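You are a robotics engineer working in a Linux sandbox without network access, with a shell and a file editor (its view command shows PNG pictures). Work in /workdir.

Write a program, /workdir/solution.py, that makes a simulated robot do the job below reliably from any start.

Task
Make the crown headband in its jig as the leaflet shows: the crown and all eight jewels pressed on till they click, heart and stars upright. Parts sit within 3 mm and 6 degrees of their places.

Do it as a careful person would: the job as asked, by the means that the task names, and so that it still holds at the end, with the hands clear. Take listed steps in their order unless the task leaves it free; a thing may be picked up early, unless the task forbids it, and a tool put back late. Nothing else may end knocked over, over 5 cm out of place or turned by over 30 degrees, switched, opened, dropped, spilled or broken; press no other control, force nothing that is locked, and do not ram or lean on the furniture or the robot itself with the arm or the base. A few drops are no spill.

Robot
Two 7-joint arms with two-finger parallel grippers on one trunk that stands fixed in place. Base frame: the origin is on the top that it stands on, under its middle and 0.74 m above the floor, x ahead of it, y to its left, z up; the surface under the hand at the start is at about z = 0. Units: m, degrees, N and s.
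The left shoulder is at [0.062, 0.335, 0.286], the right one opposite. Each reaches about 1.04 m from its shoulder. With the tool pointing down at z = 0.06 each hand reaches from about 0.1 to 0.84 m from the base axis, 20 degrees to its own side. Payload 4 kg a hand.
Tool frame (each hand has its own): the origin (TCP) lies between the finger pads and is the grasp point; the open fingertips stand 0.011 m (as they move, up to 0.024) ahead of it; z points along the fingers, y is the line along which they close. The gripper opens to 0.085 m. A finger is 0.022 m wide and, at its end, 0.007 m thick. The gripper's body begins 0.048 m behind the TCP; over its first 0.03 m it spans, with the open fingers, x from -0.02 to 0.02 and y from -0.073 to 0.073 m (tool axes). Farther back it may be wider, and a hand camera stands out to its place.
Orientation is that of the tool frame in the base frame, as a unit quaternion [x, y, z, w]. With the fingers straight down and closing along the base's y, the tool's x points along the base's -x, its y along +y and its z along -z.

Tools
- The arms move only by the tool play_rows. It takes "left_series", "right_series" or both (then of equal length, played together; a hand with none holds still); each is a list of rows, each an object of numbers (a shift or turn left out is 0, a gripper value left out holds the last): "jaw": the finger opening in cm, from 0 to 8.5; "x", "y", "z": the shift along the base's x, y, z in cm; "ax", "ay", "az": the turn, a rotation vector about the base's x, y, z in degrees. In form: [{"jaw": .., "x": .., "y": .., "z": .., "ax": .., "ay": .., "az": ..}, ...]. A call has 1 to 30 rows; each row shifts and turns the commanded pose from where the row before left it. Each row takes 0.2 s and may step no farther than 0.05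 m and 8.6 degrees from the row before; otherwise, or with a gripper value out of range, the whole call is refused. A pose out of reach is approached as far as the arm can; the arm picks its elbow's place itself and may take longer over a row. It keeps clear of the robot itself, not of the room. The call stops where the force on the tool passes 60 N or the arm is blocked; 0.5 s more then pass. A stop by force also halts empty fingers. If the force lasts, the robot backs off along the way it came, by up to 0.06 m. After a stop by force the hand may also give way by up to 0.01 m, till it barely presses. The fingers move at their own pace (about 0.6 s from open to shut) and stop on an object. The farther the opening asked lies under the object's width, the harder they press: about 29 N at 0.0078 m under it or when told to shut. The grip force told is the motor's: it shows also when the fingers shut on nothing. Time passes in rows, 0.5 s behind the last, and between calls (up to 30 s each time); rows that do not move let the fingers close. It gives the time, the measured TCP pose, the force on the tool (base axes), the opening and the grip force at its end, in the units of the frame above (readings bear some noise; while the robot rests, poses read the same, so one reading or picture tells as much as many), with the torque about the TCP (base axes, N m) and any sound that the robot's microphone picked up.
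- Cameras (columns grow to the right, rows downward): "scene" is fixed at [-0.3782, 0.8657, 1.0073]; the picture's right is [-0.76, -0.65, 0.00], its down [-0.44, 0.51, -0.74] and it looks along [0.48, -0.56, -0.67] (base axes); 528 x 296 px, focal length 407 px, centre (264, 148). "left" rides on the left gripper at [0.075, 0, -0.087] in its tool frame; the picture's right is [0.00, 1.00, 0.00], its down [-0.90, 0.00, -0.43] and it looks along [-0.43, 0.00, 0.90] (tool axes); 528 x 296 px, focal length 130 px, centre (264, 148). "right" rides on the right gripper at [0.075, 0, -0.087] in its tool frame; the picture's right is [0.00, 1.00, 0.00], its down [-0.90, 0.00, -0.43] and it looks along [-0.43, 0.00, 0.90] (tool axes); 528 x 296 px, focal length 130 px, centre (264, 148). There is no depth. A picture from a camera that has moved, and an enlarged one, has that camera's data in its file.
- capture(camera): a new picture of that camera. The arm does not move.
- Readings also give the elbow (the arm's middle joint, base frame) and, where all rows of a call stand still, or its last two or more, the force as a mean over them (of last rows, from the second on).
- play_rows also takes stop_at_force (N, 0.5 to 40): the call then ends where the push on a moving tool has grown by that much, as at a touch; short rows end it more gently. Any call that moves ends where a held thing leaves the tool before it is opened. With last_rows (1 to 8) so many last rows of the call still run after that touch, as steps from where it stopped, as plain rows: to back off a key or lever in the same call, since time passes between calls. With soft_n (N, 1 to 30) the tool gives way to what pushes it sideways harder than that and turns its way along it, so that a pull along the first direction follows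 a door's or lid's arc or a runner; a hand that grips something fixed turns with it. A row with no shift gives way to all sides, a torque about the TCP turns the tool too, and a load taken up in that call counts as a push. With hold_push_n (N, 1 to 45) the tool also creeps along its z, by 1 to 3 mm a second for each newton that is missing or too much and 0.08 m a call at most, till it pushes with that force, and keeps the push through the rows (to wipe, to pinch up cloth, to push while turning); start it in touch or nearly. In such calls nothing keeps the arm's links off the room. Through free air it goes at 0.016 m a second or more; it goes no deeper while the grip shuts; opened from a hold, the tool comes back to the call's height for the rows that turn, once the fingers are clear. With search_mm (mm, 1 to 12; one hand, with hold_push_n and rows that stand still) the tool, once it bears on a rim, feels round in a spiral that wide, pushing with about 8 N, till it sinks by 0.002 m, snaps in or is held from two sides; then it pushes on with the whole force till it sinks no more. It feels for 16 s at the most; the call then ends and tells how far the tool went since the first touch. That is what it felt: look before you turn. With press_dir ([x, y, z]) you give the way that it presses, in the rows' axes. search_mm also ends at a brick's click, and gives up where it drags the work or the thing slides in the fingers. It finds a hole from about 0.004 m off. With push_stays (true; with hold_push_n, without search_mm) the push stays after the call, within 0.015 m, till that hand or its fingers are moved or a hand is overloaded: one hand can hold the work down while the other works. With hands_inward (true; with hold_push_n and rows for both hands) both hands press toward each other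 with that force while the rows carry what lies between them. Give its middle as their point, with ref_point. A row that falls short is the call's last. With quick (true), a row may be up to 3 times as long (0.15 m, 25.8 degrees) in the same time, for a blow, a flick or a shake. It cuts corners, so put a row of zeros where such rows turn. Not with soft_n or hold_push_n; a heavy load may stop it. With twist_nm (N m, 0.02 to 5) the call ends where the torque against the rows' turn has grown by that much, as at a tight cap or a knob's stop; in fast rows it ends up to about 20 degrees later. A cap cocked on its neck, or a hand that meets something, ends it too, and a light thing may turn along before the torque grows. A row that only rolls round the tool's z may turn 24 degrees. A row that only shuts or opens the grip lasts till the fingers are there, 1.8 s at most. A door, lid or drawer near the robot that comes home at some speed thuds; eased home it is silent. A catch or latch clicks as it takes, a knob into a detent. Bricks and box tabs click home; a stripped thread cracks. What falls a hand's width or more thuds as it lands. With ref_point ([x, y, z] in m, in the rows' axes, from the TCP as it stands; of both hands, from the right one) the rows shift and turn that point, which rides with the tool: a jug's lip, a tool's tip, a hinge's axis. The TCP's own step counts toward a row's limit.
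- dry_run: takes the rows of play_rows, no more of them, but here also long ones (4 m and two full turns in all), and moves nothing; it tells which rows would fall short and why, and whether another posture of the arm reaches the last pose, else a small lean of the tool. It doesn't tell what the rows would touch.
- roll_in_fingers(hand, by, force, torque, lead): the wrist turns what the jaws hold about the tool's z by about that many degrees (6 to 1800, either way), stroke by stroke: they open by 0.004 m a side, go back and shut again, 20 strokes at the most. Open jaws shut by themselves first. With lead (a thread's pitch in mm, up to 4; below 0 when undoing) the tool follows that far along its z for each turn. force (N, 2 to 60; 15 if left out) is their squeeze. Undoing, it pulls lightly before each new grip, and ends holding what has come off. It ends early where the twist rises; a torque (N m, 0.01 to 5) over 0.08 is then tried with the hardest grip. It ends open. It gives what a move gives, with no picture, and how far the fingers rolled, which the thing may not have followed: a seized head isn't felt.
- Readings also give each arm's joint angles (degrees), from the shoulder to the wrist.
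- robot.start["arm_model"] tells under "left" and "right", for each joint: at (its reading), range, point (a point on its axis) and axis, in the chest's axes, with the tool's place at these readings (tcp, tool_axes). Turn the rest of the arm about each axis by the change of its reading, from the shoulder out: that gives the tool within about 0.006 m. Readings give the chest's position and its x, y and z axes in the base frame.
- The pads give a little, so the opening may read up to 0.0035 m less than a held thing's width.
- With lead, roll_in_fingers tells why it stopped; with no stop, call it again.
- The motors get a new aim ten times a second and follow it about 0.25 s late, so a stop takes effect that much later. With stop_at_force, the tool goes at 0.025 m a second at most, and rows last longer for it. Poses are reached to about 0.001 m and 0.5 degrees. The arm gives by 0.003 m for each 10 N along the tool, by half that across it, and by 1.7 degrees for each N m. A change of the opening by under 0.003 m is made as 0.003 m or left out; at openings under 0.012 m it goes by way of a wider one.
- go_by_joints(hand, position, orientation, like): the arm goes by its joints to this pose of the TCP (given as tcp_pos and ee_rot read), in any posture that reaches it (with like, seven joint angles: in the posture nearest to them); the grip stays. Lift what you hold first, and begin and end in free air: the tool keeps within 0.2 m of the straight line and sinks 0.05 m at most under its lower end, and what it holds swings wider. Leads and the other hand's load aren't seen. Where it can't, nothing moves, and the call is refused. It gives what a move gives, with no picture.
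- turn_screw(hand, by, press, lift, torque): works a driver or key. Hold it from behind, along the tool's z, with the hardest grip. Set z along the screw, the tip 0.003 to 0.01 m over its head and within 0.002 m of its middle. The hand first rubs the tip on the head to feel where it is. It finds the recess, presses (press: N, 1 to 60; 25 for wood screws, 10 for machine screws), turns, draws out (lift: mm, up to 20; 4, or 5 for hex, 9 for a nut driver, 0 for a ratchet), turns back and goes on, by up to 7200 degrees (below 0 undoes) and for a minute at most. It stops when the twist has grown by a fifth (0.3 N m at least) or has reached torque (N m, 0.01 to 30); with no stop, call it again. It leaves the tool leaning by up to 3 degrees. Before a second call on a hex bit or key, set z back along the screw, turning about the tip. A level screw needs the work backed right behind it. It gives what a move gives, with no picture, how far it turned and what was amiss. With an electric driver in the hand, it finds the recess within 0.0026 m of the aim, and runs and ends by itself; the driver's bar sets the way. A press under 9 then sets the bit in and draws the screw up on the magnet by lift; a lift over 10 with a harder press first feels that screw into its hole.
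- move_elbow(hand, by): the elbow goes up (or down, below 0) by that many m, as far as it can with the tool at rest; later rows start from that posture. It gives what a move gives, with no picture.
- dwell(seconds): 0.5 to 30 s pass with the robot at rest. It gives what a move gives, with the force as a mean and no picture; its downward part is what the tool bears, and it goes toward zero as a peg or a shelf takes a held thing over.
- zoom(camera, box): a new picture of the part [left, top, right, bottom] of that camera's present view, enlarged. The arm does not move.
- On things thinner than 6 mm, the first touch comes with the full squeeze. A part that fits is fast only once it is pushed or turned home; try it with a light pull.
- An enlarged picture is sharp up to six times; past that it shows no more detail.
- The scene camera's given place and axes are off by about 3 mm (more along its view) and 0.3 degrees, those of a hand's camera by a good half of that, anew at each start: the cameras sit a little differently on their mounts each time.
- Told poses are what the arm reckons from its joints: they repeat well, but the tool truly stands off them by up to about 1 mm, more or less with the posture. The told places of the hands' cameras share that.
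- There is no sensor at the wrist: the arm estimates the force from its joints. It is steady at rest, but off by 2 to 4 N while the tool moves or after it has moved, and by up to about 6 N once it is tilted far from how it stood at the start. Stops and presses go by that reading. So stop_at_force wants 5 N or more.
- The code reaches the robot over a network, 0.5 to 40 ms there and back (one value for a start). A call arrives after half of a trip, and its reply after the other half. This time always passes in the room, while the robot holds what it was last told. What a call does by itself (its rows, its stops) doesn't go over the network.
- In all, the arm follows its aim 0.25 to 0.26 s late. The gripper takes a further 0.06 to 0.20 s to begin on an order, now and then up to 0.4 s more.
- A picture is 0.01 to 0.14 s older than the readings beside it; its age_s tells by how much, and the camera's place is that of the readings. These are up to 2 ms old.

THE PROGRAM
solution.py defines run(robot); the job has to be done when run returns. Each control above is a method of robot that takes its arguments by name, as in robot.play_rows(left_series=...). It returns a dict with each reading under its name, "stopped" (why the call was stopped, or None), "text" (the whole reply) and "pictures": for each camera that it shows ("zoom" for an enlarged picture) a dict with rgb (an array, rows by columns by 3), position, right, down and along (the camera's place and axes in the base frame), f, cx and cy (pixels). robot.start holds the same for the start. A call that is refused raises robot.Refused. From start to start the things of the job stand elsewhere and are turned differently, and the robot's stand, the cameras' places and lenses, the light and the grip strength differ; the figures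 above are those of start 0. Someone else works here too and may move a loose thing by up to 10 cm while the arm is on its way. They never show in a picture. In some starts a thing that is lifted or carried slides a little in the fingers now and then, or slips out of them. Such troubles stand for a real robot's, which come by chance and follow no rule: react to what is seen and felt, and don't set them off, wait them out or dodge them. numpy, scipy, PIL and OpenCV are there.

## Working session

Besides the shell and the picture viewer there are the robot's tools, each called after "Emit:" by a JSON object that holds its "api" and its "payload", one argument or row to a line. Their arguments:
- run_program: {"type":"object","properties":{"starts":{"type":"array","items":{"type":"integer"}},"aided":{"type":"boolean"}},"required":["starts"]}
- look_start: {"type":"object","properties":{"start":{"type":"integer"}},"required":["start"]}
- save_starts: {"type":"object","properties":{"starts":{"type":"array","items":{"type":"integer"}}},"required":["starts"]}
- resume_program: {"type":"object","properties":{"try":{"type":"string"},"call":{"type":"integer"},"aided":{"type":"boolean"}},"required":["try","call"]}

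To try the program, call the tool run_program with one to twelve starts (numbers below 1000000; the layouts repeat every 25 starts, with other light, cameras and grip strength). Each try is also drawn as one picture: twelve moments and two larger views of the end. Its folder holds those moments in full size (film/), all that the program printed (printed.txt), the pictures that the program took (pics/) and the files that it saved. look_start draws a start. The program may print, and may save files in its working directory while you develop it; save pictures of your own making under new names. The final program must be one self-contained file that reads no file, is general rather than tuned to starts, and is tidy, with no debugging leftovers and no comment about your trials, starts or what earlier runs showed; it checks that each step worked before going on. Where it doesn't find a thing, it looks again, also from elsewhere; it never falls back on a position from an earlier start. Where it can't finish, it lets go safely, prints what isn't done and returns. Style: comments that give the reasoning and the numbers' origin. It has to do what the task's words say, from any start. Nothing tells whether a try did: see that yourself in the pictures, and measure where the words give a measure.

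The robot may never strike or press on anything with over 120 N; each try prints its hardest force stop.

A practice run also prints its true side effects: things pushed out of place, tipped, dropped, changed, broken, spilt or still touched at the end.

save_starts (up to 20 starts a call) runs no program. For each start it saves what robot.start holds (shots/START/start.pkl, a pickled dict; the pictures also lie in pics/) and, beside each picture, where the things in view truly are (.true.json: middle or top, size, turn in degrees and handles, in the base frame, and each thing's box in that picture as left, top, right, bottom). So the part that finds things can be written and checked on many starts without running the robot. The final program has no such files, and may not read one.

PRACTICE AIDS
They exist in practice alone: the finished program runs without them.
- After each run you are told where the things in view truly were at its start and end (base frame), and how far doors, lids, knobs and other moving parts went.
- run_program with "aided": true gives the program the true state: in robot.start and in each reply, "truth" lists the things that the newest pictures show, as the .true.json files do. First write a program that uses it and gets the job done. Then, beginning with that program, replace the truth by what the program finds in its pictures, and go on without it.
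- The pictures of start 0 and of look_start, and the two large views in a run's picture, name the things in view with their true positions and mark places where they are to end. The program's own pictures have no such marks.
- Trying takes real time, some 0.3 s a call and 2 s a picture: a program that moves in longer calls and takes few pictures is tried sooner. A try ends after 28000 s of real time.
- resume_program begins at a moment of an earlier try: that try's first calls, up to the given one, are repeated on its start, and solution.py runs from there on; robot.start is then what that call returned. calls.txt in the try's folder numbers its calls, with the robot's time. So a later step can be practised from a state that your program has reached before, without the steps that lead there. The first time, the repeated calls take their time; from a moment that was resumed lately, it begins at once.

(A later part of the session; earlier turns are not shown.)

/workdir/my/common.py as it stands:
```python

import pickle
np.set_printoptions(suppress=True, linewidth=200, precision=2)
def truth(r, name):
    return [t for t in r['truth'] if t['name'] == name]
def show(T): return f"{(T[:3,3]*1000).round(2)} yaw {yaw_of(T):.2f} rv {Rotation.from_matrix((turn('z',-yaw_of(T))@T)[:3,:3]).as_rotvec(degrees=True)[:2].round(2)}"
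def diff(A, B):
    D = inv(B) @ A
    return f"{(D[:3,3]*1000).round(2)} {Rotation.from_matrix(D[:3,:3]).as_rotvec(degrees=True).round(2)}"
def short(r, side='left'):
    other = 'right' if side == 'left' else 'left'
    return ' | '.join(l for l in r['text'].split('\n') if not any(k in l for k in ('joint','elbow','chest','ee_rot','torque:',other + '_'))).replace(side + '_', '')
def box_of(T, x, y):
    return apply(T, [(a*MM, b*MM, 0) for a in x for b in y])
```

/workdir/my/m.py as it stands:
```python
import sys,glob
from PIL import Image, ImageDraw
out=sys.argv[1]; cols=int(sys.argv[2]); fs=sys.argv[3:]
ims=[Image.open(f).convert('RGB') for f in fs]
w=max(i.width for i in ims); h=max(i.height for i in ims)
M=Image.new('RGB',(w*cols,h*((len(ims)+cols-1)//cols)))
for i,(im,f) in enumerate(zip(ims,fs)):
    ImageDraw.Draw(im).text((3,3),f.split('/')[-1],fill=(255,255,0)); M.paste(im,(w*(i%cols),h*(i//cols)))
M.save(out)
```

```bash
cd /workdir && python3 my/sum.py 023 | sed -e 's/slip\[[^]]*\]\[[^]]*\]//g' | cut -c1-420; echo; grep -v "      aim" runs/023_start105/log.txt | cut -c1-170 | head -42
```

```text
105 cro l4/22 T:the crown is no longer where it was seen | cro l4/24 q0.5@sight T:no clear way for the left arm | cro l4/22 T:the crown is no longer where it was seen | cro l4/22 T:no clear way for the left arm | cro l2/28 T:it found no way there; nothing moved | cro l2/28 T:it found no way there; nothing moved | cro l4/23 ok-0.7 | red r0/3 ok-1. | blu r0/6 ok-1.1 | blu r0/0 ok-0.7 | pur r0/0  ok-1.7 | pin r0/0 ok-0.
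109 cro l0/14 ok0.5 | red r0/3 ok-2.1 | blu r0/6 ok-1.3 | blu r0/0 ok-1.7 | pur r0/0  ok-1.4 | pin r0/0 ok-1.1 | pin r0/0  MISS3.3 MISS3.4 MISS6.7 ok2.1 | gre r0/3   ok-1.1 | gre r0/0   ok-1.6
112 cro l2/13 ok0.4 | red r0/3 ok-0.9 | blu r0/6 ok-0.6 | blu r0/0  ok-0.5 | pur r0/0 ok-0.6 | pin r0/0 ok-0.3 | pin r0/0  ok-0.7 | gre r0/3 ok-0.5 | gre r0/0 ok-0.8
113 cro l2/5 ok-0.2 | red r1/6 ok-1. | blu r0/9 q0.0@pick T:the blue star has moved | blu r0/9 ok-1.3 | blu r0/9 ok-1.2 | pur r0/0 ok-0.5 | pin r0/0 ok-0.8 | pin r0/0 ok-0.9 | gre r0/6 ok-0.4 | gre r0/0 ok-0.7
114 cro l0/12 ok-2.7 | red r0/3 ok-0.3 | blu r0/6 ok-0.6 | blu r0/0 q0.53@pick q0.0@pick T:the blue star has moved | blu r0/0 ok-0.7 | pur r0/0  ok-0.7 | pin r0/0 ok-0.7 | pin r0/0 ok-0.8 | gre r0/3 ok-1. | gre r0/0 ok-0.9
115 cro l0/12 ok-0.1 | red r0/3 ok-4.1 | blu r0/6 ok-4. | blu r0/0  MISS-4.2 !!['heard: snap'] | pur r0/0 ok-0.1 | pin r0/0 ok-3.9 | pin r0/0  MISS-4.3 ok-11.1 | gre r0/3 ok-0. | gre r0/0  ok-3.7
116 cro r0/5 ok0.3 | red l0/0 ok-0.7 | blu l0/0 ok-0.7 | blu l0/3 ok-0.7 | pur l0/0 ok-0.7 | pin l0/0 ok-0.4 | pin l0/0 ok-0.4 | gre l0/3 ok-0.2 | gre l0/0 ok-0.5
117 cro r0/12 ok-0.3 | red l0/0 ok-1.2 | blu l0/0 ok-1.3 | blu l0/0 ok-0.9 | pur l0/0 ok-1.2 | pin l0/0 ok-0.8 | pin l0/0 ok-0.9 | gre l0/0  ok-0.8 | gre l0/0 ok-1.1
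118 cro r0/13  ok-0.1 | red r0/3 !![0.305, -0.2806, 0.0805] ['stopped (right hand): t T:the hand was stopped on its way | red l0/0 q0.49@pick q0.31@pick T:the red heart has moved | red l0/0 q0.46@pick q0.0@pick T:the red heart has moved | red l1/0 q0.42@pick q0.0@pick T:the red heart has moved | red l1/0 q0.38@pick q0.0@pick T:the red heart has moved | red l2/0 q0.23@pick T:the red heart has moved | red l2/0 q0.23@pi
119 cro l0/0  ok0.3 | red r0/3  MISS-0.1 ok-10.3 | blu r0/6 ok-0.4 | blu r0/0 ok-0.5 | pur r0/0  ok-0.3 | pin r0/0 ok-0.5 | pin r0/0 ok-0.3 | gre r0/3 ok-0.2 | gre r0/0 MISS-4.5 MISS-17.3 T:the green round jewel did not click T:no green round jewel is to be seen T:no green round jewel is to be seen T:no green round jewel is to be seen T:no green round jewel is to be seen T:no green round jewel is to be seen T:no gree
120 cro l0/4  ok-0.4 | red r0/3 ok-0.3 | blu r0/6 ok0.3 | blu r0/0 ok-0.2 | pur r0/0 ok-0.5 | pin r0/0 ok-0.4 | pin r0/0   ok-0.5 | gre r0/3  ok-0.3 | gre r0/0  ok-0.5
121 cro l0/9  !!['stopped in row 3 (left hand): the held thing lef T:the crown has slipped in the fingers, or out of them | cro l2/8 ok0.5 | red r0/3 ok-1.8 | blu r0/6 ok-1.5 | blu r0/0 ok-1.4 | pur r0/0 ok-2. | pin r0/0 T:the pink round jewel is no longer where it was seen | pin r0/0 T:the pink round jewel is no longer where it was seen | pin r0/0 T:the pink round jewel is no longer where it was seen | pin r0/0 ok-1

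survey leaflet [ 435.9 -239.7    0. ] yaw -42.0 tilt 0.0 tab [ 291. -276.   20.] yaw -48.0 tilt 0.0 mounts ['[ 0.6  -0.3  -1.11] [-0.06  0.14  0.02]', '[ 0.43 -0.25 -2.88
== crown t=9.1 [  95. -176.   18.] yaw 140.0 tilt 0.0
  plan left across 2 tool [ 114.8 -193.    29.5] yaw 155.8 tilt 0.0 spin 0 gap [21, 56]
  tab [ 287.2 -277.8   19.7] yaw -45.0 tilt 0.0
   match 0.81 [  97. -176.   18.] yaw 132.0 tilt 0.0
   fit#0 sight crown n=1 q=0.80 d=[-0.6   2.18  2.44] [-18.89  -5.81   3.83] | [  95.8 -177.9   20.4] yaw 136.7 tilt 19.8
  plan left across 4 tool [ 139. -208.   35.] yaw -7.1 tilt 22.3 spin 0 gap [20, 45]
  tab [ 288.2 -278.4   20.1] yaw -45.0 tilt 0.0
   match 0.42 [  97.8 -178.    20.8] yaw 137.9 tilt 19.8
 TROUBLE pick Trouble('the crown is no longer where it was seen') t=66.9
  let go
== crown t=73.8 [  96.2 -174.4   18. ] yaw 140.0 tilt 0.0
  plan left across 2 tool [ 116.  -191.4   29.5] yaw -24.2 tilt 0.0 spin 0 gap [23, 56]
   match 0.51 [  96.2 -178.4   18. ] yaw 138.0 tilt 0.0
   fit#1 sight crown n=1 q=0.50 d=[0.3  0.21 7.9 ] [-22.14  -7.04  -1.99] | [  95.8 -178.4   25.9] yaw 137.4 tilt 23.2
  plan left across 4 tool [ 138.9 -208.9   38.5] yaw 172.8 tilt 24.3 spin 0 gap [5, 46]
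  tab [ 287.1 -278.2   19.9] yaw -45.0 tilt 0.0
 TROUBLE pick Trouble('no clear way for the left arm') t=86.1
  let go
== crown t=88.6 [  95.1 -178.2   18. ] yaw 140.0 tilt 0.0
  plan left across 2 tool [ 114.9 -195.2   29.5] yaw 155.8 tilt 0.0 spin 0 gap [19, 56]
   match 0.81 [  97.1 -176.2   18. ] yaw 132.0 tilt 0.0
   fit#2 sight crown n=1 q=0.82 d=[-0.21  2.24  2.09] [-18.9   -5.63   3.78] | [  95.6 -177.9   20.1] yaw 136.6 tilt 19.7
  plan left across 4 tool [ 138.8 -208.    34.8] yaw -7.2 tilt 22.1 spin 0 gap [20, 45]
  tab [ 287.7 -278.1   20.6] yaw -45.0 tilt 0.1
   match 0.42 [  97.6 -178.    20.4] yaw 137.9 tilt 19.7
 TROUBLE pick Trouble('the crown is no longer where it was seen') t=118.5
  let go
== crown t=125.4 [  95.7 -174.1   18. ] yaw 140.0 tilt 0.0
  plan left across 2 tool [ 115.4 -191.1   29.5] yaw -24.2 tilt 0.0 spin 0 gap [23, 56]
   match 0.59 [  95.7 -178.1   18. ] yaw 138.0 tilt 0.0
   fit#3 sight crown n=1 q=0.65 d=[ 0.85 -0.23  4.03] [-19.2   -6.36  -2.28] | [  95.2 -177.4   22. ] yaw 136.8 tilt 20.2
  plan left across 4 tool [ 138.5 -207.5   34.8] yaw 172.1 tilt 22.2 spin 0 gap [13, 45]
  tab [ 287.2 -278.2   20.2] yaw -45.0 tilt 0.0
 TROUBLE pick Trouble('no clear way for the left arm') t=137.5
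  let go
== crown t=140.1 [  95.2 -178.2   18. ] yaw 140.0 tilt 0.0
  plan left across 2 tool [ 115.  -195.2   29.5] yaw 155.8 tilt 0.0 spin 0 gap [20, 56]
   match 0.81 [  97.2 -176.2   18. ] yaw 132.0 tilt 0.0
   fit#4 sight crown n=1 q=0.81 d=[-0.3   2.08  2.27] [-19.    -5.72   3.8 ] | [  95.9 -177.8   20.3] yaw 136.7 tilt 19.8
  plan left across 2 tool [ 113.8 -201.    31.4] yaw 159.0 tilt 28.3 spin 0 gap [-3, 42]
 TROUBLE pick Refused('it found no way there; nothing moved') t=153.1
```

```bash
cd /workdir && grep -n "== green" runs/023_start119/log.txt | head -3; awk '/== green/{c++} c==2' runs/023_start119/log.txt | cut -c1-170 | head -60
```

```text
190:== green round jewel t=337.0 [ 309.1 -537.5   12.3] yaw 0.0 tilt 0.0
215:== green round jewel t=373.0 [ 451.1 -529.5   12.3] yaw 0.0 tilt 0.0
== green round jewel t=373.0 [ 451.1 -529.5   12.3] yaw 0.0 tilt 0.0
  plan right across 0 tool [ 451.1 -529.5   29.7] yaw -54.0 tilt 0.0 spin 180 gap [48, 72]
   match 0.92 [ 449.7 -529.5   12.3] yaw 30.0 tilt 0.0
   fit#72 sight green  n=1 q=1.00 d=[ 0.14  0.9  -2.62] [0.05 0.   0.25] | [ 449.3 -528.7    9.7] yaw 30.2 tilt 0.1
  plan right across 0 tool [ 449.3 -528.7   27.1] yaw -59.8 tilt 0.1 spin 180 gap [48, 72]
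   fit#73 pick green  n=2 q=1.00 d=[-0.12 -0.11  0.44] [ 0.01 -0.02  0.01] | [ 449.5 -528.8   10.1] yaw 102.3 tilt 0.1
   fit#74 pick green  n=1 q=1.00 d=[ 0.09 -0.06 -0.11] [-0.03 -0.03 -0.01] | [ 449.5 -528.7   10. ] yaw 102.3 tilt 0.1
   fit#75 pick green  n=3 q=1.00 d=[-1.02 -0.28  1.98] [ 0.01 -0.02 -0.03] | [ 449.5 -528.9   10.3] yaw 102.2 tilt 0.1
   fit#76 pick green  n=1 q=1.00 d=[-0.03  0.11  0.06] [-0.   -0.05 -0.01] | [ 449.4 -528.9   10.3] yaw 102.2 tilt 0.1
   fit#77 check_hold green  n=1 q=1.00 d=[-0.35  0.29  0.  ] [0.   0.01 0.53] | [ 448.6 -528.1    8.3] yaw 102.8 tilt 0.1
  picked w 14.8/14.6 grip 32.8
   fit#78 check_hold green  n=1 q=1.00 d=[ 0.29 -0.01 -0.48] [ 0.   -0.01  0.59] | [ 346.3 -306.4   51.6] yaw 134.3 tilt 0.2
    home [ 347.2 -306.8   55.9] q [  4.4  24.4  -0.1 134.2   0.3  21.6 -34. ]
      aim 58.9 at [ 347.1 -306.7   58.8] F [0.3 0.9 1.1] w 14.8 
      aim 57.4 at [ 347.4 -306.6   57.5] F [-1.5  0.7  1. ] w 14.8 
      aim 55.9 at [ 347.3 -306.9   56.3] F [-1.3  0.6  1. ] w 14.8 
      aim 54.4 at [ 347.5 -306.9   55.8] F [-1.5  0.6  3.7] w 14.8 
      aim 52.9 at [ 347.6 -306.9   55.8] F [-2.4  0.3  9.2] w 14.8 
      aim 50.4 at [ 347.7 -306.9   55.7] F [-3.3  0.1 14.6] w 14.8 
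      aim 47.9 at [ 348.3 -306.8   54.5] F [-2.6 -0.2 18.4] w 14.8 
      aim 45.4 at [ 348.5 -307.2   52. ] F [-1.3 -0.7 19.5] w 14.8 
      aim 42.9 at [ 348.7 -307.1   51.3] F [-1.8 -0.5 25.4] w 14.8 
      aim 40.4 at [ 348.7 -307.1   51.3] F [-2.5 -0.6 30.8] w 14.8 
      aim 37.9 at [ 348.8 -307.1   51.2] F [-3.5 -0.4 38.7] w 14.8 
      aim 51.2 at [ 347.4 -306.9   51.4] F [ 0.5 -0.5  3.5] w 14.8 
    PRESS False [ 0.2 -0.1 -4.5]
    home [ 346.1 -306.3   72.6] q [  4.7  23.3   0.2 134.    0.1  22.8 -33.9]
      aim 66.7 at [ 346.4 -306.1   65.8] F [-1.   1.1  0.5] w 0.0 
      aim 65.2 at [ 346.2 -306.2   63.7] F [0.  0.6 1.6] w 0.0 
      aim 63.7 at [ 346.1 -306.2   62.7] F [ 0.6 -0.5  1.8] w 0.0 
      aim 62.2 at [ 346.8 -306.1   61.1] F [0.  0.3 0.8] w 0.0 
      aim 60.7 at [ 346.8 -306.3   59.3] F [-0.9 -0.5  0.9] w 0.0 
      aim 58.2 at [ 345.9 -305.9   56.8] F [-1.3 -0.1  1.5] w 0.0 
      aim 55.7 at [ 346.5 -306.    55.4] F [-0.9 -0.9  4.4] w 0.0 
      aim 53.2 at [ 346.5 -306.    55.3] F [-1.5 -1.1 10.2] w 0.0 
      aim 50.7 at [ 346.5 -306.    55.2] F [-3.3 -1.3 19.9] w 0.0 
      aim 48.2 at [ 346.5 -305.9   55.2] F [-3.8 -1.5 24.4] w 0.0 
      aim 45.7 at [ 346.5 -305.8   55.2] F [-5.  -1.4 31.7] w 0.0 
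      aim 43.2 at [ 346.5 -305.8   55.1] F [-6.1 -1.6 37.1] w 0.0 
      aim 55.1 at [ 346.6 -305.9   55.3] F [-1.2 -1.   7.7] w 0.0 
    PRESS False [  0.5   0.4 -17.3]
 TROUBLE place Trouble('the green round jewel did not click') t=424.1
  let go
 TROUBLE locate Trouble('no green round jewel is to be seen') t=486.8
  let go
 TROUBLE locate Trouble('no green round jewel is to be seen') t=552.4
  let go
 TROUBLE locate Trouble('no green round jewel is to be seen') t=618.0
  let go
 TROUBLE locate Trouble('no green round jewel is to be seen') t=683.7
  let go
 TROUBLE locate Trouble('no green round jewel is to be seen') t=749.3
  let go
 TROUBLE locate Trouble('no green round jewel is to be seen') t=814.9
  let go
 TROUBLE locate Trouble('no green round jewel is to be seen') t=880.5
  let go
```

```bash
cd /workdir && awk '/== red/{c++} c==1' runs/023_start115/log.txt | cut -c1-150 | head -58 | grep -v "plan\|match"; awk '/== red/{c++} c==1' runs/023_start119/log.txt | cut -c1-150 | head -40 | grep -v "plan\|match"
```

```text
== red heart t=75.0 [ 421.  -513.2   12.3] yaw 180.0 tilt 0.0
   fit#8 measure_crown crown n=2 q=0.93 d=[ 0.37 -0.74  0.05] [-0.02  0.01 -0.37] | [ 299.4 -265.    27.5] yaw -45.7 tilt 0.0
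   fit#9 sight red he n=1 q=1.00 d=[-0.22 -0.31 -1.12] [-0.01  0.03 -0.3 ] | [ 417.2 -509.9   11.2] yaw -24.3 tilt 0.0
   fit#10 pick red he n=2 q=1.00 d=[-0.32 -0.13 -1.14] [0.01 0.15 0.03] | [ 416.8 -509.9   10. ] yaw -24.3 tilt 0.2
   fit#11 pick red he n=1 q=1.00 d=[0.05 0.01 0.04] [-0.02  0.19 -0.14] | [ 416.9 -509.9   10.1] yaw -24.4 tilt 0.4
   fit#12 pick red he n=3 q=0.95 d=[ 0.98 -0.05  1.55] [ 0.01  0.16 -0.18] | [ 416.8 -509.9    9.8] yaw -24.5 tilt 0.4
   fit#13 pick red he n=1 q=0.85 d=[ 0.06 -0.05 -0.  ] [-0.01  0.19 -0.24] | [ 416.8 -509.9    9.8] yaw -24.7 tilt 0.5
   fit#14 check_hold red he n=1 q=0.97 d=[0.21 0.43 0.  ] [-0.04  0.08  0.89] | [ 416.1 -509.     8.3] yaw -23.6 tilt 0.4
  picked w 21.6/21.1 grip 41.4
   fit#15 check_hold red he n=1 q=1.00 d=[ 0.18 -0.06  0.46] [-0.03  0.07 -0.32] | [ 293.2 -271.2   52.5] yaw -45.9 tilt 0.1
    home [ 293.7 -272.3   55.4] q [ 10.3  22.3  -0.3 141.3  -7.1  18.  -50.4]
      aim 58.4 at [ 293.5 -272.4   58.2] F [ 1.5 -0.5  0.3] w 21.6 
      aim 56.9 at [ 293.4 -272.2   57.1] F [ 1.6 -0.3  0.8] w 21.6 
      aim 55.4 at [ 293.7 -272.2   55.6] F [ 1.6 -0.8  0.8] w 21.6 
      aim 53.9 at [ 293.9 -272.1   53.6] F [ 1.8 -0.8  0.9] w 21.6 
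      aim 52.4 at [ 293.7 -272.1   52.9] F [ 2.2 -1.2  1.4] w 21.6 
      aim 49.9 at [ 294.  -272.2   52.6] F [ 1.8 -0.1 10.4] w 21.6 
      aim 47.4 at [ 294.2 -272.1   51.2] F [ 1.8 -2.7 13.7] w 21.6 SNAP
      aim 51.2 at [ 294.2 -272.3   51.3] F [ 2.6 -0.6  5. ] w 21.6 
    PRESS True [ 0.5  0.  -4.1]
  placed t=123.8
   fit#16 measure_crown crown n=2 q=0.84 d=[1.74 0.3  0.02] [-0.01  0.05 -1.47] | [ 300.9 -266.1   27.6] yaw -47.2 tilt 0.1
   fit#17 inspect red he n=2 q=0.85 d=[-0.76  0.04 -0.67] [-0.    0.01  1.15] | [ 294.5 -270.9   35.2] yaw -46.0 tilt 0.1
== blue star t=127.5 [ 423.  -439.2   12.3] yaw 36.0 tilt 0.0
   fit#18 sight blue s n=1 q=1.00 d=[ 0.3   0.43 -1.82] [-0.02  0.01  0.93] | [ 422.3 -438.7   10.5] yaw 36.9 tilt 0.0
   fit#19 pick blue s n=2 q=1.00 d=[ 0.28 -0.05 -0.7 ] [ 0.05 -0.03  0.16] | [ 422.3 -438.4    9.8] yaw 109.1 tilt 0.0
   fit#20 pick blue s n=1 q=1.00 d=[-0.06 -0.06  0.08] [ 0.04 -0.07  0.11] | [ 422.3 -438.4    9.9] yaw 109.2 tilt 0.1
   fit#21 pick blue s n=3 q=1.00 d=[-0.99  0.07  1.51] [ 0.04 -0.03 -0.  ] | [ 422.2 -438.4    9.8] yaw 109.1 tilt 0.1
   fit#22 pick blue s n=1 q=1.00 d=[ 0.04  0.14 -0.02] [ 0.1  -0.08  0.11] | [ 422.1 -438.4    9.8] yaw 109.2 tilt 0.2
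   fit#23 check_hold blue s n=1 q=1.00 d=[-0.4  -0.49  0.  ] [ 0.08 -0.04  0.22] | [ 422.4 -437.4    8.3] yaw 109.3 tilt 0.2
  picked w 20.7/20.3 grip 41.6
   fit#24 check_hold blue s n=1 q=0.93 d=[-0.25  0.05 -0.13] [ 0.08 -0.04  1.24] | [ 268.4 -255.5   51.7] yaw 169.8 tilt 0.3
    home [ 270.7 -257.3   56.3] q [ 14.7  23.   -0.5 141.   -6.7  21.3 -21.2]
      aim 59.3 at [ 270.1 -257.8   59. ] F [ 0.9 -1.7  0.5] w 20.7 
      aim 57.8 at [ 270.7 -257.4   57.8] F [ 0.4 -1.4  0.7] w 20.7 
      aim 56.3 at [ 270.5 -257.5   55.6] F [ 0.2 -1.1  1.1] w 20.7 
      aim 54.8 at [ 270.3 -257.9   54.4] F [-0.1 -1.1  1.1] w 20.7 
      aim 53.3 at [ 270.3 -257.6   53.3] F [ 0.3 -1.3  2.3] w 20.7 
      aim 50.8 at [ 270.4 -257.7   53.1] F [-0.6 -1.5 10.5] w 20.7 
      aim 48.3 at [ 270.4 -257.7   53. ] F [-1.4 -1.8 16.4] w 20.7 
      aim 45.8 at [ 270.  -258.1   52.2] F [-2.2 -1.9 21.9] w 20.7 SNAP
      aim 52.2 at [ 270.  -258.1   52.3] F [-1.1 -1.9  5.1] w 20.7 
    PRESS True [-0.7 -0.8 -4. ]
  placed t=157.5
   fit#25 measure_crown crown n=2 q=0.85 d=[ 2.    0.13 -0.05] [-0.01  0.02 -0.7 ] | [ 302.3 -267.4   27.5] yaw -47.9 tilt 0.0
   fit#26 inspect blue s n=2 q=0.92 d=[ 0.19 -0.17 -0.27] [-0.02 -0.01 -0.31] | [ 269.4 -256.5   35.6] yaw 167.8 tilt 0.0
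== blue star t=161.2 [ 411.  -581.2   12.3] yaw 0.0 tilt 0.0
   fit#27 sight blue s n=1 q=1.00 d=[-0.26  0.8  -1.67] [0.05 0.01 2.61] | [ 412.8 -579.7   10.6] yaw 2.6 tilt 0.0
== red heart t=90.7 [ 379.1 -533.5   12.3] yaw 108.0 tilt 0.0
   fit#8 measure_crown crown n=2 q=0.93 d=[-0.2  -0.73  0.08] [-0.02  0.02 -0.21] | [ 299.  -266.2   27.7] yaw -45.1 tilt 0.0
   fit#9 sight red he n=1 q=0.84 d=[-0.66  0.05 -2.55] [ 0.06  0.02 -3.89] | [ 379.1 -532.7    9.7] yaw -15.9 tilt 0.1
   fit#10 pick red he n=2 q=0.81 d=[ 0.64 -1.    3.1 ] [-0.02  0.02 -0.57] | [ 379.5 -533.8   12.8] yaw -16.5 tilt 0.1
   fit#11 pick red he n=1 q=1.00 d=[-0.02 -0.12 -0.03] [-0.09  0.14 -0.17] | [ 379.4 -533.9   12.8] yaw -16.6 tilt 0.2
   fit#12 pick red he n=3 q=0.79 d=[ 0.33 -0.02  0.53] [-0.04  0.07 -0.25] | [ 379.5 -533.8   12.8] yaw -16.7 tilt 0.1
   fit#13 pick red he n=1 q=0.98 d=[ 0.05  0.02 -0.07] [-0.14  0.2  -0.09] | [ 379.5 -533.8   12.8] yaw -16.8 tilt 0.3
   fit#14 check_hold red he n=1 q=0.97 d=[0.36 0.   0.  ] [-0.04  0.08 -0.38] | [ 379.4 -533.8   12.3] yaw -17.1 tilt 0.2
  picked w 21.7/21.1 grip 32.3
   fit#15 check_hold red he n=1 q=1.00 d=[-0.79 -0.15  1.98] [-0.03  0.06  1.45] | [ 292.6 -271.1   53.4] yaw -43.4 tilt 0.1
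    home [ 293.8 -274.1   52. ] q [ 10.7  23.6   1.1 141.6 -10.6  16.7 -45.1]
      aim 55.0 at [ 293.6 -273.9   55.5] F [-0.8  1.4 -1.4] w 21.7 
      aim 53.5 at [ 293.4 -273.6   53.2] F [-2.   3.3 -0.2] w 21.7 
      aim 52.0 at [ 293.6 -274.1   52.3] F [-1.5  0.8 -0.6] w 21.7 
      aim 50.5 at [ 294. -274.   52.] F [-1.5 -0.2  6.1] w 21.7 
      aim 49.0 at [ 294.  -274.2   52. ] F [-2.   1.9  9. ] w 21.7 
      aim 46.5 at [ 294.  -274.2   51.9] F [-2.5  0.6 15.5] w 21.7 
      aim 44.0 at [ 294.  -274.1   51.8] F [-4.   0.8 24.3] w 21.7 
      aim 41.5 at [ 294.  -274.2   51.5] F [-4.8  1.1 30.4] w 21.7 
      aim 39.0 at [ 294.1 -274.2   51.4] F [-6.   1.  38.9] w 21.7 
      aim 51.4 at [ 294.1 -274.3   51.9] F [-0.3 -0.4  3.4] w 21.7 
    PRESS False [ 0.3 -0.2 -0.1]
    home [ 287.4 -265.9   74. ] q [ 12.6  19.9   0.6 141.7  -8.   19.9 -50.6]
      aim 67.2 at [ 287.5 -266.    67.1] F [0.7 2.5 0.5] w 0.0 
      aim 65.7 at [ 287.4 -265.8   65. ] F [-0.7 -0.1  1.7] w 0.0 
      aim 64.2 at [ 287.7 -265.7   64.8] F [-1.2 -0.2  3.8] w 0.0 
      aim 62.7 at [ 287.6 -265.6   64.6] F [-0.1 -0.2  9.7] w 0.0 
      aim 61.2 at [ 287.7 -265.6   64.5] F [-1.4 -0.2 13.2] w 0.0 
      aim 58.7 at [ 287.3 -265.6   63.6] F [-2.2  0.1 16.8] w 0.0 SNAP
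      aim 63.6 at [ 287.4 -265.7   63.7] F [-0.3  0.9  4.1] w 0.0 
    PRESS True [  0.    0.2 -10.3]
  placed t=165.2
   fit#16 measure_crown crown n=2 q=0.90 d=[ 1.74 -0.14 -0.05] [-0.01 -0.02 -0.91] | [ 300.1 -267.5   27.6] yaw -46.0 tilt 0.0
   fit#17 inspect red he n=2 q=0.93 d=[-0.49  0.05 -0.29] [-0.01 -0.01 -0.02] | [ 294.1 -272.7   35.6] yaw -46.0 tilt 0.0
== blue star t=168.8 [ 383.1 -605.5   12.3] yaw 0.0 tilt 0.0
```

```bash
cd /workdir && cat my/t6.py; awk '/== red/{c++} c>=2' runs/023_start118/log.txt | grep -v "      aim\|let go" | cut -c1-150 | head -64 | grep -v "n=1 q=.*pick\|measure_crown"
```

```text
exec(open('/workdir/my/lv.py').read())
K={k.name:k for k in JEWELS+[CROWN]}
ims=[]
F=pickle.load(open(f'/workdir/runs/{sys.argv[1]}/fits.pkl','rb'))
for i in map(int,sys.argv[2:]):
    g=F[i]; v=mk(g[2][-1]); im=draw(v,g[6],K[g[1]].outline); u=v.project(g[6][:3,3]).astype(int)
    if g[1]!='crown': im=cv2.resize(im[:,154:374],(264,355))
    cv2.putText(im,str(i),(3,15),0,.5,(255,255,0)); ims.append(im)
put('a.png',ims,4 if g[1]!='crown' else 2)
== red heart t=118.3 [ 312.1 -261.5   12.3] yaw -36.0 tilt 0.0
  plan left across 0 tool [ 311.4 -262.4   29.5] yaw -36.0 tilt 0.0 spin 0 gap [62, 60]
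   match 0.62 [ 307.2 -285.3   12.3] yaw -48.0 tilt 0.0
   fit#16 sight red he n=1 q=0.67 d=[3.78 3.26 7.73] [0.02 0.05 6.74] | [ 312.1 -285.9   20. ] yaw -41.3 tilt 0.1
  plan left across 0 tool [ 311.4 -286.8   37.2] yaw -41.3 tilt 0.1 spin 0 gap [67, 60]
   fit#17 pick red he n=2 q=0.49 d=[0.14 0.1  0.48] [ 0.02  0.05 -0.65] | [ 312.3 -285.9   20.5] yaw -41.9 tilt 0.1
   fit#18 pick red he n=1 q=0.31 d=[ 0.1   0.15 -0.09] [-0.06  0.02 -0.2 ] | [ 312.5 -285.9   20.4] yaw -42.1 tilt 0.1
 TROUBLE pick Trouble('the red heart has moved') t=136.0
== red heart t=152.6 [ 330.1 -279.5   12.3] yaw -36.0 tilt 0.0
  plan left across 0 tool [ 329.4 -280.4   29.5] yaw -36.0 tilt 0.0 spin 0 gap [64, 60]
   match 0.61 [ 304.2 -282.3   12.3] yaw -48.0 tilt 0.0
   fit#19 sight red he n=1 q=0.75 d=[3.49 3.11 2.63] [ 0.   -0.    5.74] | [ 308.8 -282.8   14.9] yaw -42.3 tilt 0.0
  plan left across 0 tool [ 308.  -283.7   32.1] yaw 137.7 tilt 0.0 spin 0 gap [66, 60]
   fit#20 pick red he n=2 q=0.46 d=[-1.98 -0.55 -5.19] [0.01 0.02 1.61] | [ 307.  -281.9    9.7] yaw -40.7 tilt 0.0
   fit#21 pick red he n=1 q=0.00 d=[-0.  0.  0.] [ 0. -0.  0.] | [ 307.  -281.9    9.7] yaw -40.7 tilt 0.0
 TROUBLE pick Trouble('the red heart has moved') t=178.4
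== red heart t=199.6 [ 330.1 -279.5   12.3] yaw -36.0 tilt 0.0
  plan left across 0 tool [ 329.4 -280.4   29.5] yaw -36.0 tilt 0.0 spin 0 gap [64, 60]
   match 0.62 [ 304.2 -282.3   12.3] yaw -48.0 tilt 0.0
   fit#22 sight red he n=1 q=0.77 d=[3.17 2.59 1.48] [ 0.   -0.01  6.12] | [ 308.2 -282.9   13.8] yaw -41.9 tilt 0.0
  plan left across 1 tool [ 307.9 -281.1   31. ] yaw 9.4 tilt 0.0 spin 0 gap [66, 60]
   fit#23 pick red he n=2 q=0.42 d=[2.2  0.6  5.77] [-0.01  0.   -1.33] | [ 310.3 -283.9   19.5] yaw -43.2 tilt 0.0
   fit#24 pick red he n=1 q=0.00 d=[ 0. -0.  0.] [ 0.  0. -0.] | [ 310.3 -283.9   19.5] yaw -43.2 tilt 0.0
 TROUBLE pick Trouble('the red heart has moved') t=218.5
== red heart t=236.2 [ 328.1 -279.5   12.3] yaw -36.0 tilt 0.0
  plan left across 0 tool [ 327.4 -280.4   29.5] yaw 144.0 tilt 0.0 spin 0 gap [65, 60]
   match 0.66 [ 321.1 -293.5   12.3] yaw -42.0 tilt 0.0
   fit#25 sight red he n=1 q=0.68 d=[-3.47  0.86  5.54] [ 0.01 -0.07 -6.19] | [ 319.1 -290.5   17.8] yaw -48.2 tilt 0.1
  plan left across 1 tool [ 319.  -288.7   35. ] yaw -176.9 tilt 0.1 spin 0 gap [68, 60]
   fit#26 pick red he n=2 q=0.38 d=[ 0.64  0.   -1.95] [ 0.01 -0.07 -0.11] | [ 319.5 -291.    15.9] yaw -48.3 tilt 0.1
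   fit#27 pick red he n=1 q=0.00 d=[ 0. -0.  0.] [ 0. -0.  0.] | [ 319.5 -291.    15.9] yaw -48.3 tilt 0.1
 TROUBLE pick Trouble('the red heart has moved') t=259.1
== red heart t=278.3 [ 328.1 -279.5   12.3] yaw -36.0 tilt 0.0
  plan left across 0 tool [ 327.4 -280.4   29.5] yaw 144.0 tilt 0.0 spin 0 gap [65, 60]
   match 0.66 [ 321.1 -293.5   12.3] yaw -42.0 tilt 0.0
   fit#28 sight red he n=1 q=0.68 d=[-3.39  0.8   5.68] [ 0.02 -0.07 -5.99] | [ 319.1 -290.6   18. ] yaw -48.0 tilt 0.1
  plan left across 2 tool [ 320.9 -290.9   35.2] yaw -99.3 tilt 0.1 spin 0 gap [69, 60]
   fit#29 pick red he n=2 q=0.59 d=[-3.98 -0.24 12.61] [ 0.02 -0.04  3.22] | [ 316.2 -287.8   30.6] yaw -44.8 tilt 0.1
   fit#30 pick red he n=1 q=0.23 d=[ 0.12 -0.54 -0.23] [-0.01  0.04 -0.16] | [ 316.  -288.3   30.4] yaw -44.9 tilt 0.1
 TROUBLE pick Trouble('the red heart has moved') t=305.1
== red heart t=321.8 [ 328.1 -279.5   12.3] yaw -36.0 tilt 0.0
  plan left across 0 tool [ 327.4 -280.4   29.5] yaw 144.0 tilt 0.0 spin 0 gap [65, 60]
   match 0.65 [ 321.1 -293.5   12.3] yaw -42.0 tilt 0.0
   fit#31 sight red he n=1 q=0.65 d=[-3.28  1.02  5.47] [ 0.01 -0.09 -5.8 ] | [ 319.3 -290.5   17.8] yaw -47.8 tilt 0.1
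  plan left across 2 tool [ 321.1 -290.8   35. ] yaw 80.9 tilt 0.1 spin 0 gap [69, 60]
   fit#32 pick red he n=2 q=0.67 d=[-4.58 -0.25 14.54] [ 0.03 -0.06  3.51] | [ 316.1 -287.3   32.3] yaw -44.3 tilt 0.2
   fit#33 pick red he n=1 q=0.23 d=[ 0.25 -0.09  0.03] [0.02 0.1  0.18] | [ 316.2 -287.5   32.3] yaw -44.1 tilt 0.1
 TROUBLE pick Trouble('the red heart has moved') t=357.6
== red heart t=378.6 [ 328.1 -279.5   12.3] yaw -36.0 tilt 0.0
  plan left across 0 tool [ 327.4 -280.4   29.5] yaw 144.0 tilt 0.0 spin 0 gap [65, 60]
   match 0.65 [ 321.1 -293.5   12.3] yaw -42.0 tilt 0.0
   fit#34 sight red he n=1 q=0.69 d=[-3.94  0.89  7.29] [ 0.01 -0.07 -5.78] | [ 318.8 -290.2   19.6] yaw -47.8 tilt 0.1
  plan right across 0 tool [ 320.4 -293.7   38.2] yaw 132.2 tilt 8.9 spin 0 gap [66, 73]
   match 0.78 [ 320.2 -290.2   19.6] yaw -42.0 tilt 0.1
   fit#36 sight red he n=1 q=1.00 d=[-3.98  0.58 13.59] [ 0.02 -0.05 -1.58] | [ 317.6 -287.1   33.2] yaw -43.6 tilt 0.1
  plan left across 0 tool [ 316.7 -287.9   50.4] yaw 136.4 tilt 0.1 spin 0 gap [66, 60]
   match 0.92 [ 315.5 -287.1   33.2] yaw -42.0 tilt 0.1
   fit#38 sight red he n=1 q=0.97 d=[ 0.54 -0.01 -1.25] [-0.01 -0.01 -1.44] | [ 315.9 -287.5   31.9] yaw -43.4 tilt 0.1
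  plan left across 0 tool [ 315.  -288.3   49.1] yaw 136.6 tilt 0.1 spin 0 gap [66, 60]
   fit#39 pick red he n=2 q=0.89 d=[-1.28  0.2   4.06] [-0.01  0.04 -0.56] | [ 315.1 -286.4   36. ] yaw -44.0 tilt 0.1
   fit#40 pick red he n=1 q=1.00 d=[ 0.06  0.07 -0.06] [-0.11 -0.01  0.12] | [ 315.2 -286.4   35.9] yaw -43.9 tilt 0.1
```

```bash
cd /workdir && grep -v "      aim\|let go" runs/023_start121/log.txt | cut -c1-150 | awk '/== pink/{c++} c>=1' | grep "==\|match\|TROUBLE" | head -34;  grep -v "      aim" runs/023_start121/log.txt | cut -c1-190 | head -26
```

```text
== pink round jewel t=249.7 [ 373.1 -572.5   12.3] yaw 0.0 tilt 0.0
   match 0.16 [ 373.1 -573.2   12.3] yaw 18.0 tilt 0.0
 TROUBLE pick Trouble('the pink round jewel is no longer where it was seen') t=253.7
== pink round jewel t=260.4 [ 443.1 -556.5   12.3] yaw 0.0 tilt 0.0
   match 0.42 [ 443.1 -555.1   12.3] yaw 12.0 tilt 0.0
 TROUBLE pick Trouble('the pink round jewel is no longer where it was seen') t=262.9
== pink round jewel t=264.9 [ 373.1 -572.5   12.3] yaw 0.0 tilt 0.0
   match 0.33 [ 374.5 -572.5   12.3] yaw 18.0 tilt 0.0
 TROUBLE pick Trouble('the pink round jewel is no longer where it was seen') t=267.0
== pink round jewel t=271.8 [ 443.1 -556.5   12.3] yaw 0.0 tilt 0.0
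   match 0.80 [ 443.1 -555.1   12.3] yaw 18.0 tilt 0.0
   match 0.87 [ 301.5 -230.    36.6] yaw 18.0 tilt 0.0
== pink round jewel t=310.4 [ 373.1 -572.5   12.3] yaw 0.0 tilt 0.0
   match 0.41 [ 373.8 -573.2   12.3] yaw 18.0 tilt 0.0
 TROUBLE pick Trouble('the pink round jewel is no longer where it was seen') t=312.8
== pink round jewel t=314.9 [ 373.1 -574.5   12.3] yaw 0.0 tilt 0.0
   match 0.30 [ 374.5 -572.4   12.3] yaw 18.0 tilt 0.0
 TROUBLE pick Trouble('the pink round jewel is no longer where it was seen') t=318.1
== pink round jewel t=323.0 [ 373.1 -574.5   12.3] yaw 0.0 tilt 0.0
   match 0.13 [ 373.1 -573.1   12.3] yaw 18.0 tilt 0.0
 TROUBLE pick Trouble('the pink round jewel is no longer where it was seen') t=327.7
== pink round jewel t=334.4 [ 375.1 -572.5   12.3] yaw 0.0 tilt 0.0
   match 0.32 [ 373.  -573.2   12.3] yaw -0.0 tilt 0.0
 TROUBLE pick Trouble('the pink round jewel is no longer where it was seen') t=340.8
== pink round jewel t=349.3 [ 373.1 -574.5   12.3] yaw 0.0 tilt 0.0
   match 0.92 [ 373.1 -572.4   12.3] yaw 18.0 tilt 0.0
   match 0.91 [ 342.6 -275.2   36.6] yaw 24.0 tilt 0.0
== green round jewel t=388.2 [ 467.1 -512.5   12.3] yaw 0.0 tilt 0.0
   match 0.94 [ 467.1 -511.8   12.3] yaw -0.0 tilt 0.0
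   match 0.83 [ 267.8 -220.1   36.6] yaw 18.0 tilt 0.1
== green round jewel t=418.4 [ 329.1 -546.5   12.3] yaw 0.0 tilt 0.0
   match 0.93 [ 329.8 -546.5   12.3] yaw -0.0 tilt 0.0
   match 0.84 [ 349.4 -308.9   36.7] yaw 18.0 tilt 0.0
survey leaflet [ 470.4 -240.8    0. ] yaw -65.0 tilt 0.0 tab [ 288. -273.   20.] yaw -42.0 tilt 0.0 mounts ['[-0.45  0.86 -1.61] [-0.17 -0.14  0.34]', '[0.43 0.3  0.32] [-0.09 -0.21  0.07]']
== crown t=8.9 [ 132. -205.   18.] yaw -150.0 tilt 0.0
  plan left across 0 tool [ 136.3 -212.4   26.9] yaw 30.0 tilt 0.0 spin 0 gap [35, 60]
  tab [ 289.1 -278.5   19.5] yaw -45.0 tilt 0.0
   match 0.80 [ 134. -201.   18.] yaw -150.0 tilt 0.0
   fit#0 sight crown n=1 q=0.90 d=[ 1.71  1.2  -4.13] [-6.77 -5.38 -2.01] | [ 133.1 -202.9   13.9] yaw -151.7 tilt 8.6
  plan left across 0 tool [ 138.3 -210.9   21.7] yaw 28.3 tilt 8.6 spin 0 gap [49, 61]
   fit#1 pick crown n=2 q=0.88 d=[-0.03 -0.18  0.58] [-0.33  1.    0.03] | [ 133.1 -202.8   14.5] yaw -151.8 tilt 8.3
   fit#2 pick crown n=1 q=0.98 d=[-0.09 -0.09  0.11] [ 0.07  0.06 -0.01] | [ 133.2 -202.6   14.6] yaw -151.8 tilt 8.2
   fit#3 pick crown n=3 q=0.90 d=[ 0.01 -0.04  0.12] [-0.08 -0.01 -0.01] | [ 133.1 -202.7   14.6] yaw -151.8 tilt 8.4
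   fit#4 pick crown n=1 q=0.95 d=[ 0.11 -0.09 -0.01] [ 0.05 -0.02 -0.05] | [ 133.  -202.7   14.6] yaw -151.8 tilt 8.4
   fit#5 check_hold crown n=2 q=0.99 d=[0.37 0.81 2.12] [ 7.67 -0.83 -0.23] | [ 133.5 -203.8   16.6] yaw -152.0 tilt 5.4
  picked w 73.2/74.6 grip 22.0
   !! place 50.0 ['stopped in row 3 (left hand): the held thing left the tool; the commanded pose is now the measured one']
 TROUBLE place Trouble('the crown has slipped in the fingers, or out of them') t=50.0
  let go
== crown t=57.5 [ 129.1 -198.5   18. ] yaw -150.0 tilt 0.0
  plan left across 2 tool [ 151.9 -185.7   29.5] yaw 45.8 tilt 0.0 spin 0 gap [38, 56]
   match 0.85 [ 131.1 -196.5   18. ] yaw -150.0 tilt 0.0
   fit#6 sight crown n=1 q=0.93 d=[ 2.08  1.79 -3.61] [-4.42 -6.16 -1.91] | [ 130.2 -199.    14.4] yaw -151.7 tilt 7.6
  plan left across 2 tool [ 154.7 -187.2   22.9] yaw 44.1 tilt 7.6 spin 0 gap [43, 56]
   fit#7 pick crown n=2 q=0.91 d=[-0.08 -0.12  0.5 ] [0.   0.49 0.13] | [ 130.3 -198.9   14.9] yaw -151.6 tilt 7.2
   fit#8 pick crown n=1 q=0.97 d=[-0.07  0.01  0.1 ] [-0.03  0.07 -0.01] | [ 130.4 -198.9   15. ] yaw -151.6 tilt 7.1
   fit#9 pick crown n=3 q=0.91 d=[ 0.03  0.02 -0.1 ] [-0.03 -0.02 -0.03] | [ 130.3 -198.9   14.8] yaw -151.6 tilt 7.2
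   fit#10 pick crown n=1 q=0.90 d=[-0.2  -0.06  0.08] [-0.05  0.06 -0.1 ] | [ 130.4 -198.8   14.9] yaw -151.7 tilt 7.2
   fit#11 check_hold crown n=2 q=0.96 d=[ 0.3   0.15 -0.13] [-0.77 -0.02  0.36] | [ 130.1 -199.2   14.7] yaw -151.2 tilt 7.7
```

```bash
cd /workdir && ls runs/023_start121/pics | grep png | tr '\n' ' ' | cut -c1-2000 | tr ' ' '\n' | awk -F_ '$1>240 && $1<330' | tr '\n' ' '; grep -n "25[0-9]\.. s\|26[0-9]\.. s" runs/023_start121/calls.txt | tr '\n' ';' | cut -c1-900; cat my/lv.py
```

```text
245_zoom.png 246_zoom.png 248_zoom.png 249_zoom.png 252_right.png 253_zoom.png 259_right.png 260_zoom.png 263_right.png 264_zoom.png 269_right.png 270_zoom.png 275_right.png 276_zoom.png 280_right.png 281_zoom.png 282_zoom.png 286_zoom.png 288_zoom.png 290_zoom.png 296_zoom.png 310_zoom.png 311_zoom.png 314_zoom.png 315_zoom.png 318_right.png 319_zoom.png 322_right.png 323_zoom.png 326_right.png 327_zoom.png 223:223 253.0 s go_by_joints;224:224 253.7 s play_rows;225:225 253.7 s capture;226:226 253.8 s zoom;227:227 254.7 s play_rows;228:228 255.8 s play_rows;229:229 259.7 s go_by_joints;230:230 260.4 s play_rows;231:231 260.4 s capture;232:232 260.4 s zoom;233:233 262.1 s go_by_joints;234:234 262.9 s play_rows;235:235 262.9 s capture;236:236 262.9 s zoom;237:237 263.8 s play_rows;238:238 264.9 s play_rows;239:239 266.3 s go_by_joints;240:240 267.0 s play_rows;241:241 267.0 s capture;242:242 267.1 s zoom;243:243 268.0 s play_rows;244:244 269.1 s play_rows;
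import glob,pickle,sys
exec(''.join(open(f).read() for f in sorted(glob.glob('/workdir/src/p[1234]*.py'))))
exec(open('/workdir/my/common.py').read())
from PIL import Image
def mk(d):
    v=View.__new__(View); v.__dict__.update(d); v.rgb=v.rgb.astype(np.float32); return v
def rect(v,T,w,h,res,grid=10,marks=None):
    nx,ny=int(w/res),int(h/res)
    X,Y=np.meshgrid((np.arange(nx)+.5-nx/2)*res,-(np.arange(ny)+.5-ny/2)*res)
    P=apply(T,np.dstack([X,Y,0*X])*MM)
    uv=(v.project(P)-.5).astype(np.float32)
    im=cv2.remap(v.rgb,uv[...,0],uv[...,1],cv2.INTER_CUBIC).clip(0,255).astype(np.uint8)
    if grid:
        ov=im.copy()
        for k in range(-30,31):
            x=int(round(nx/2+k*grid/res)); y=int(round(ny/2-k*grid/res))
            cv2.line(ov,(x,0),(x,ny),(0,255,255),1); cv2.line(ov,(0,y),(nx,y),(0,255,255),1)
            cv2.putText(ov,str(k*grid),(x+1,10),0,0.35,(255,255,255)); cv2.putText(ov,str(k*grid),(0,y-1),0,0.35,(255,255,255))
        im=cv2.addWeighted(im,0.7,ov,0.3,0)
    if marks is not None:
        for p in marks: cv2.circle(im,(int(round((nx/2+p[0]/res-.5)*16)),int(round((ny/2-p[1]/res-.5)*16))),12,(0,255,0),-1,cv2.LINE_AA,4)
    return im
def put(name,ims,cols):
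    h=max(i.shape[0] for i in ims); w=max(i.shape[1] for i in ims)
    M=np.zeros((h*((len(ims)+cols-1)//cols),w*cols,3),np.uint8)
    for k,i in enumerate(ims): M[h*(k//cols):h*(k//cols)+i.shape[0],w*(k%cols):w*(k%cols)+i.shape[1]]=i
    Image.fromarray(M).save('/workdir/pics/'+name)
def draw(v,T,outline,col=(0,255,0)):
    im=v.rgb.clip(0,255).astype(np.uint8).copy()
    for p in v.project(apply(T,outline.points))[::2]:
        if np.abs(p).max()<2000: cv2.circle(im,(int(round((p[0]-.5)*16)),int(round((p[1]-.5)*16))),10,col,-1,cv2.LINE_AA,4)
    return im
```

```bash
cd /workdir && p=runs/023_start121/pics; python3 my/m.py pics/a.png 3 $p/253_zoom.png $p/260_zoom.png $p/264_zoom.png $p/270_zoom.png $p/319_zoom.png $p/252_right.png
```

```text
(no output)
```

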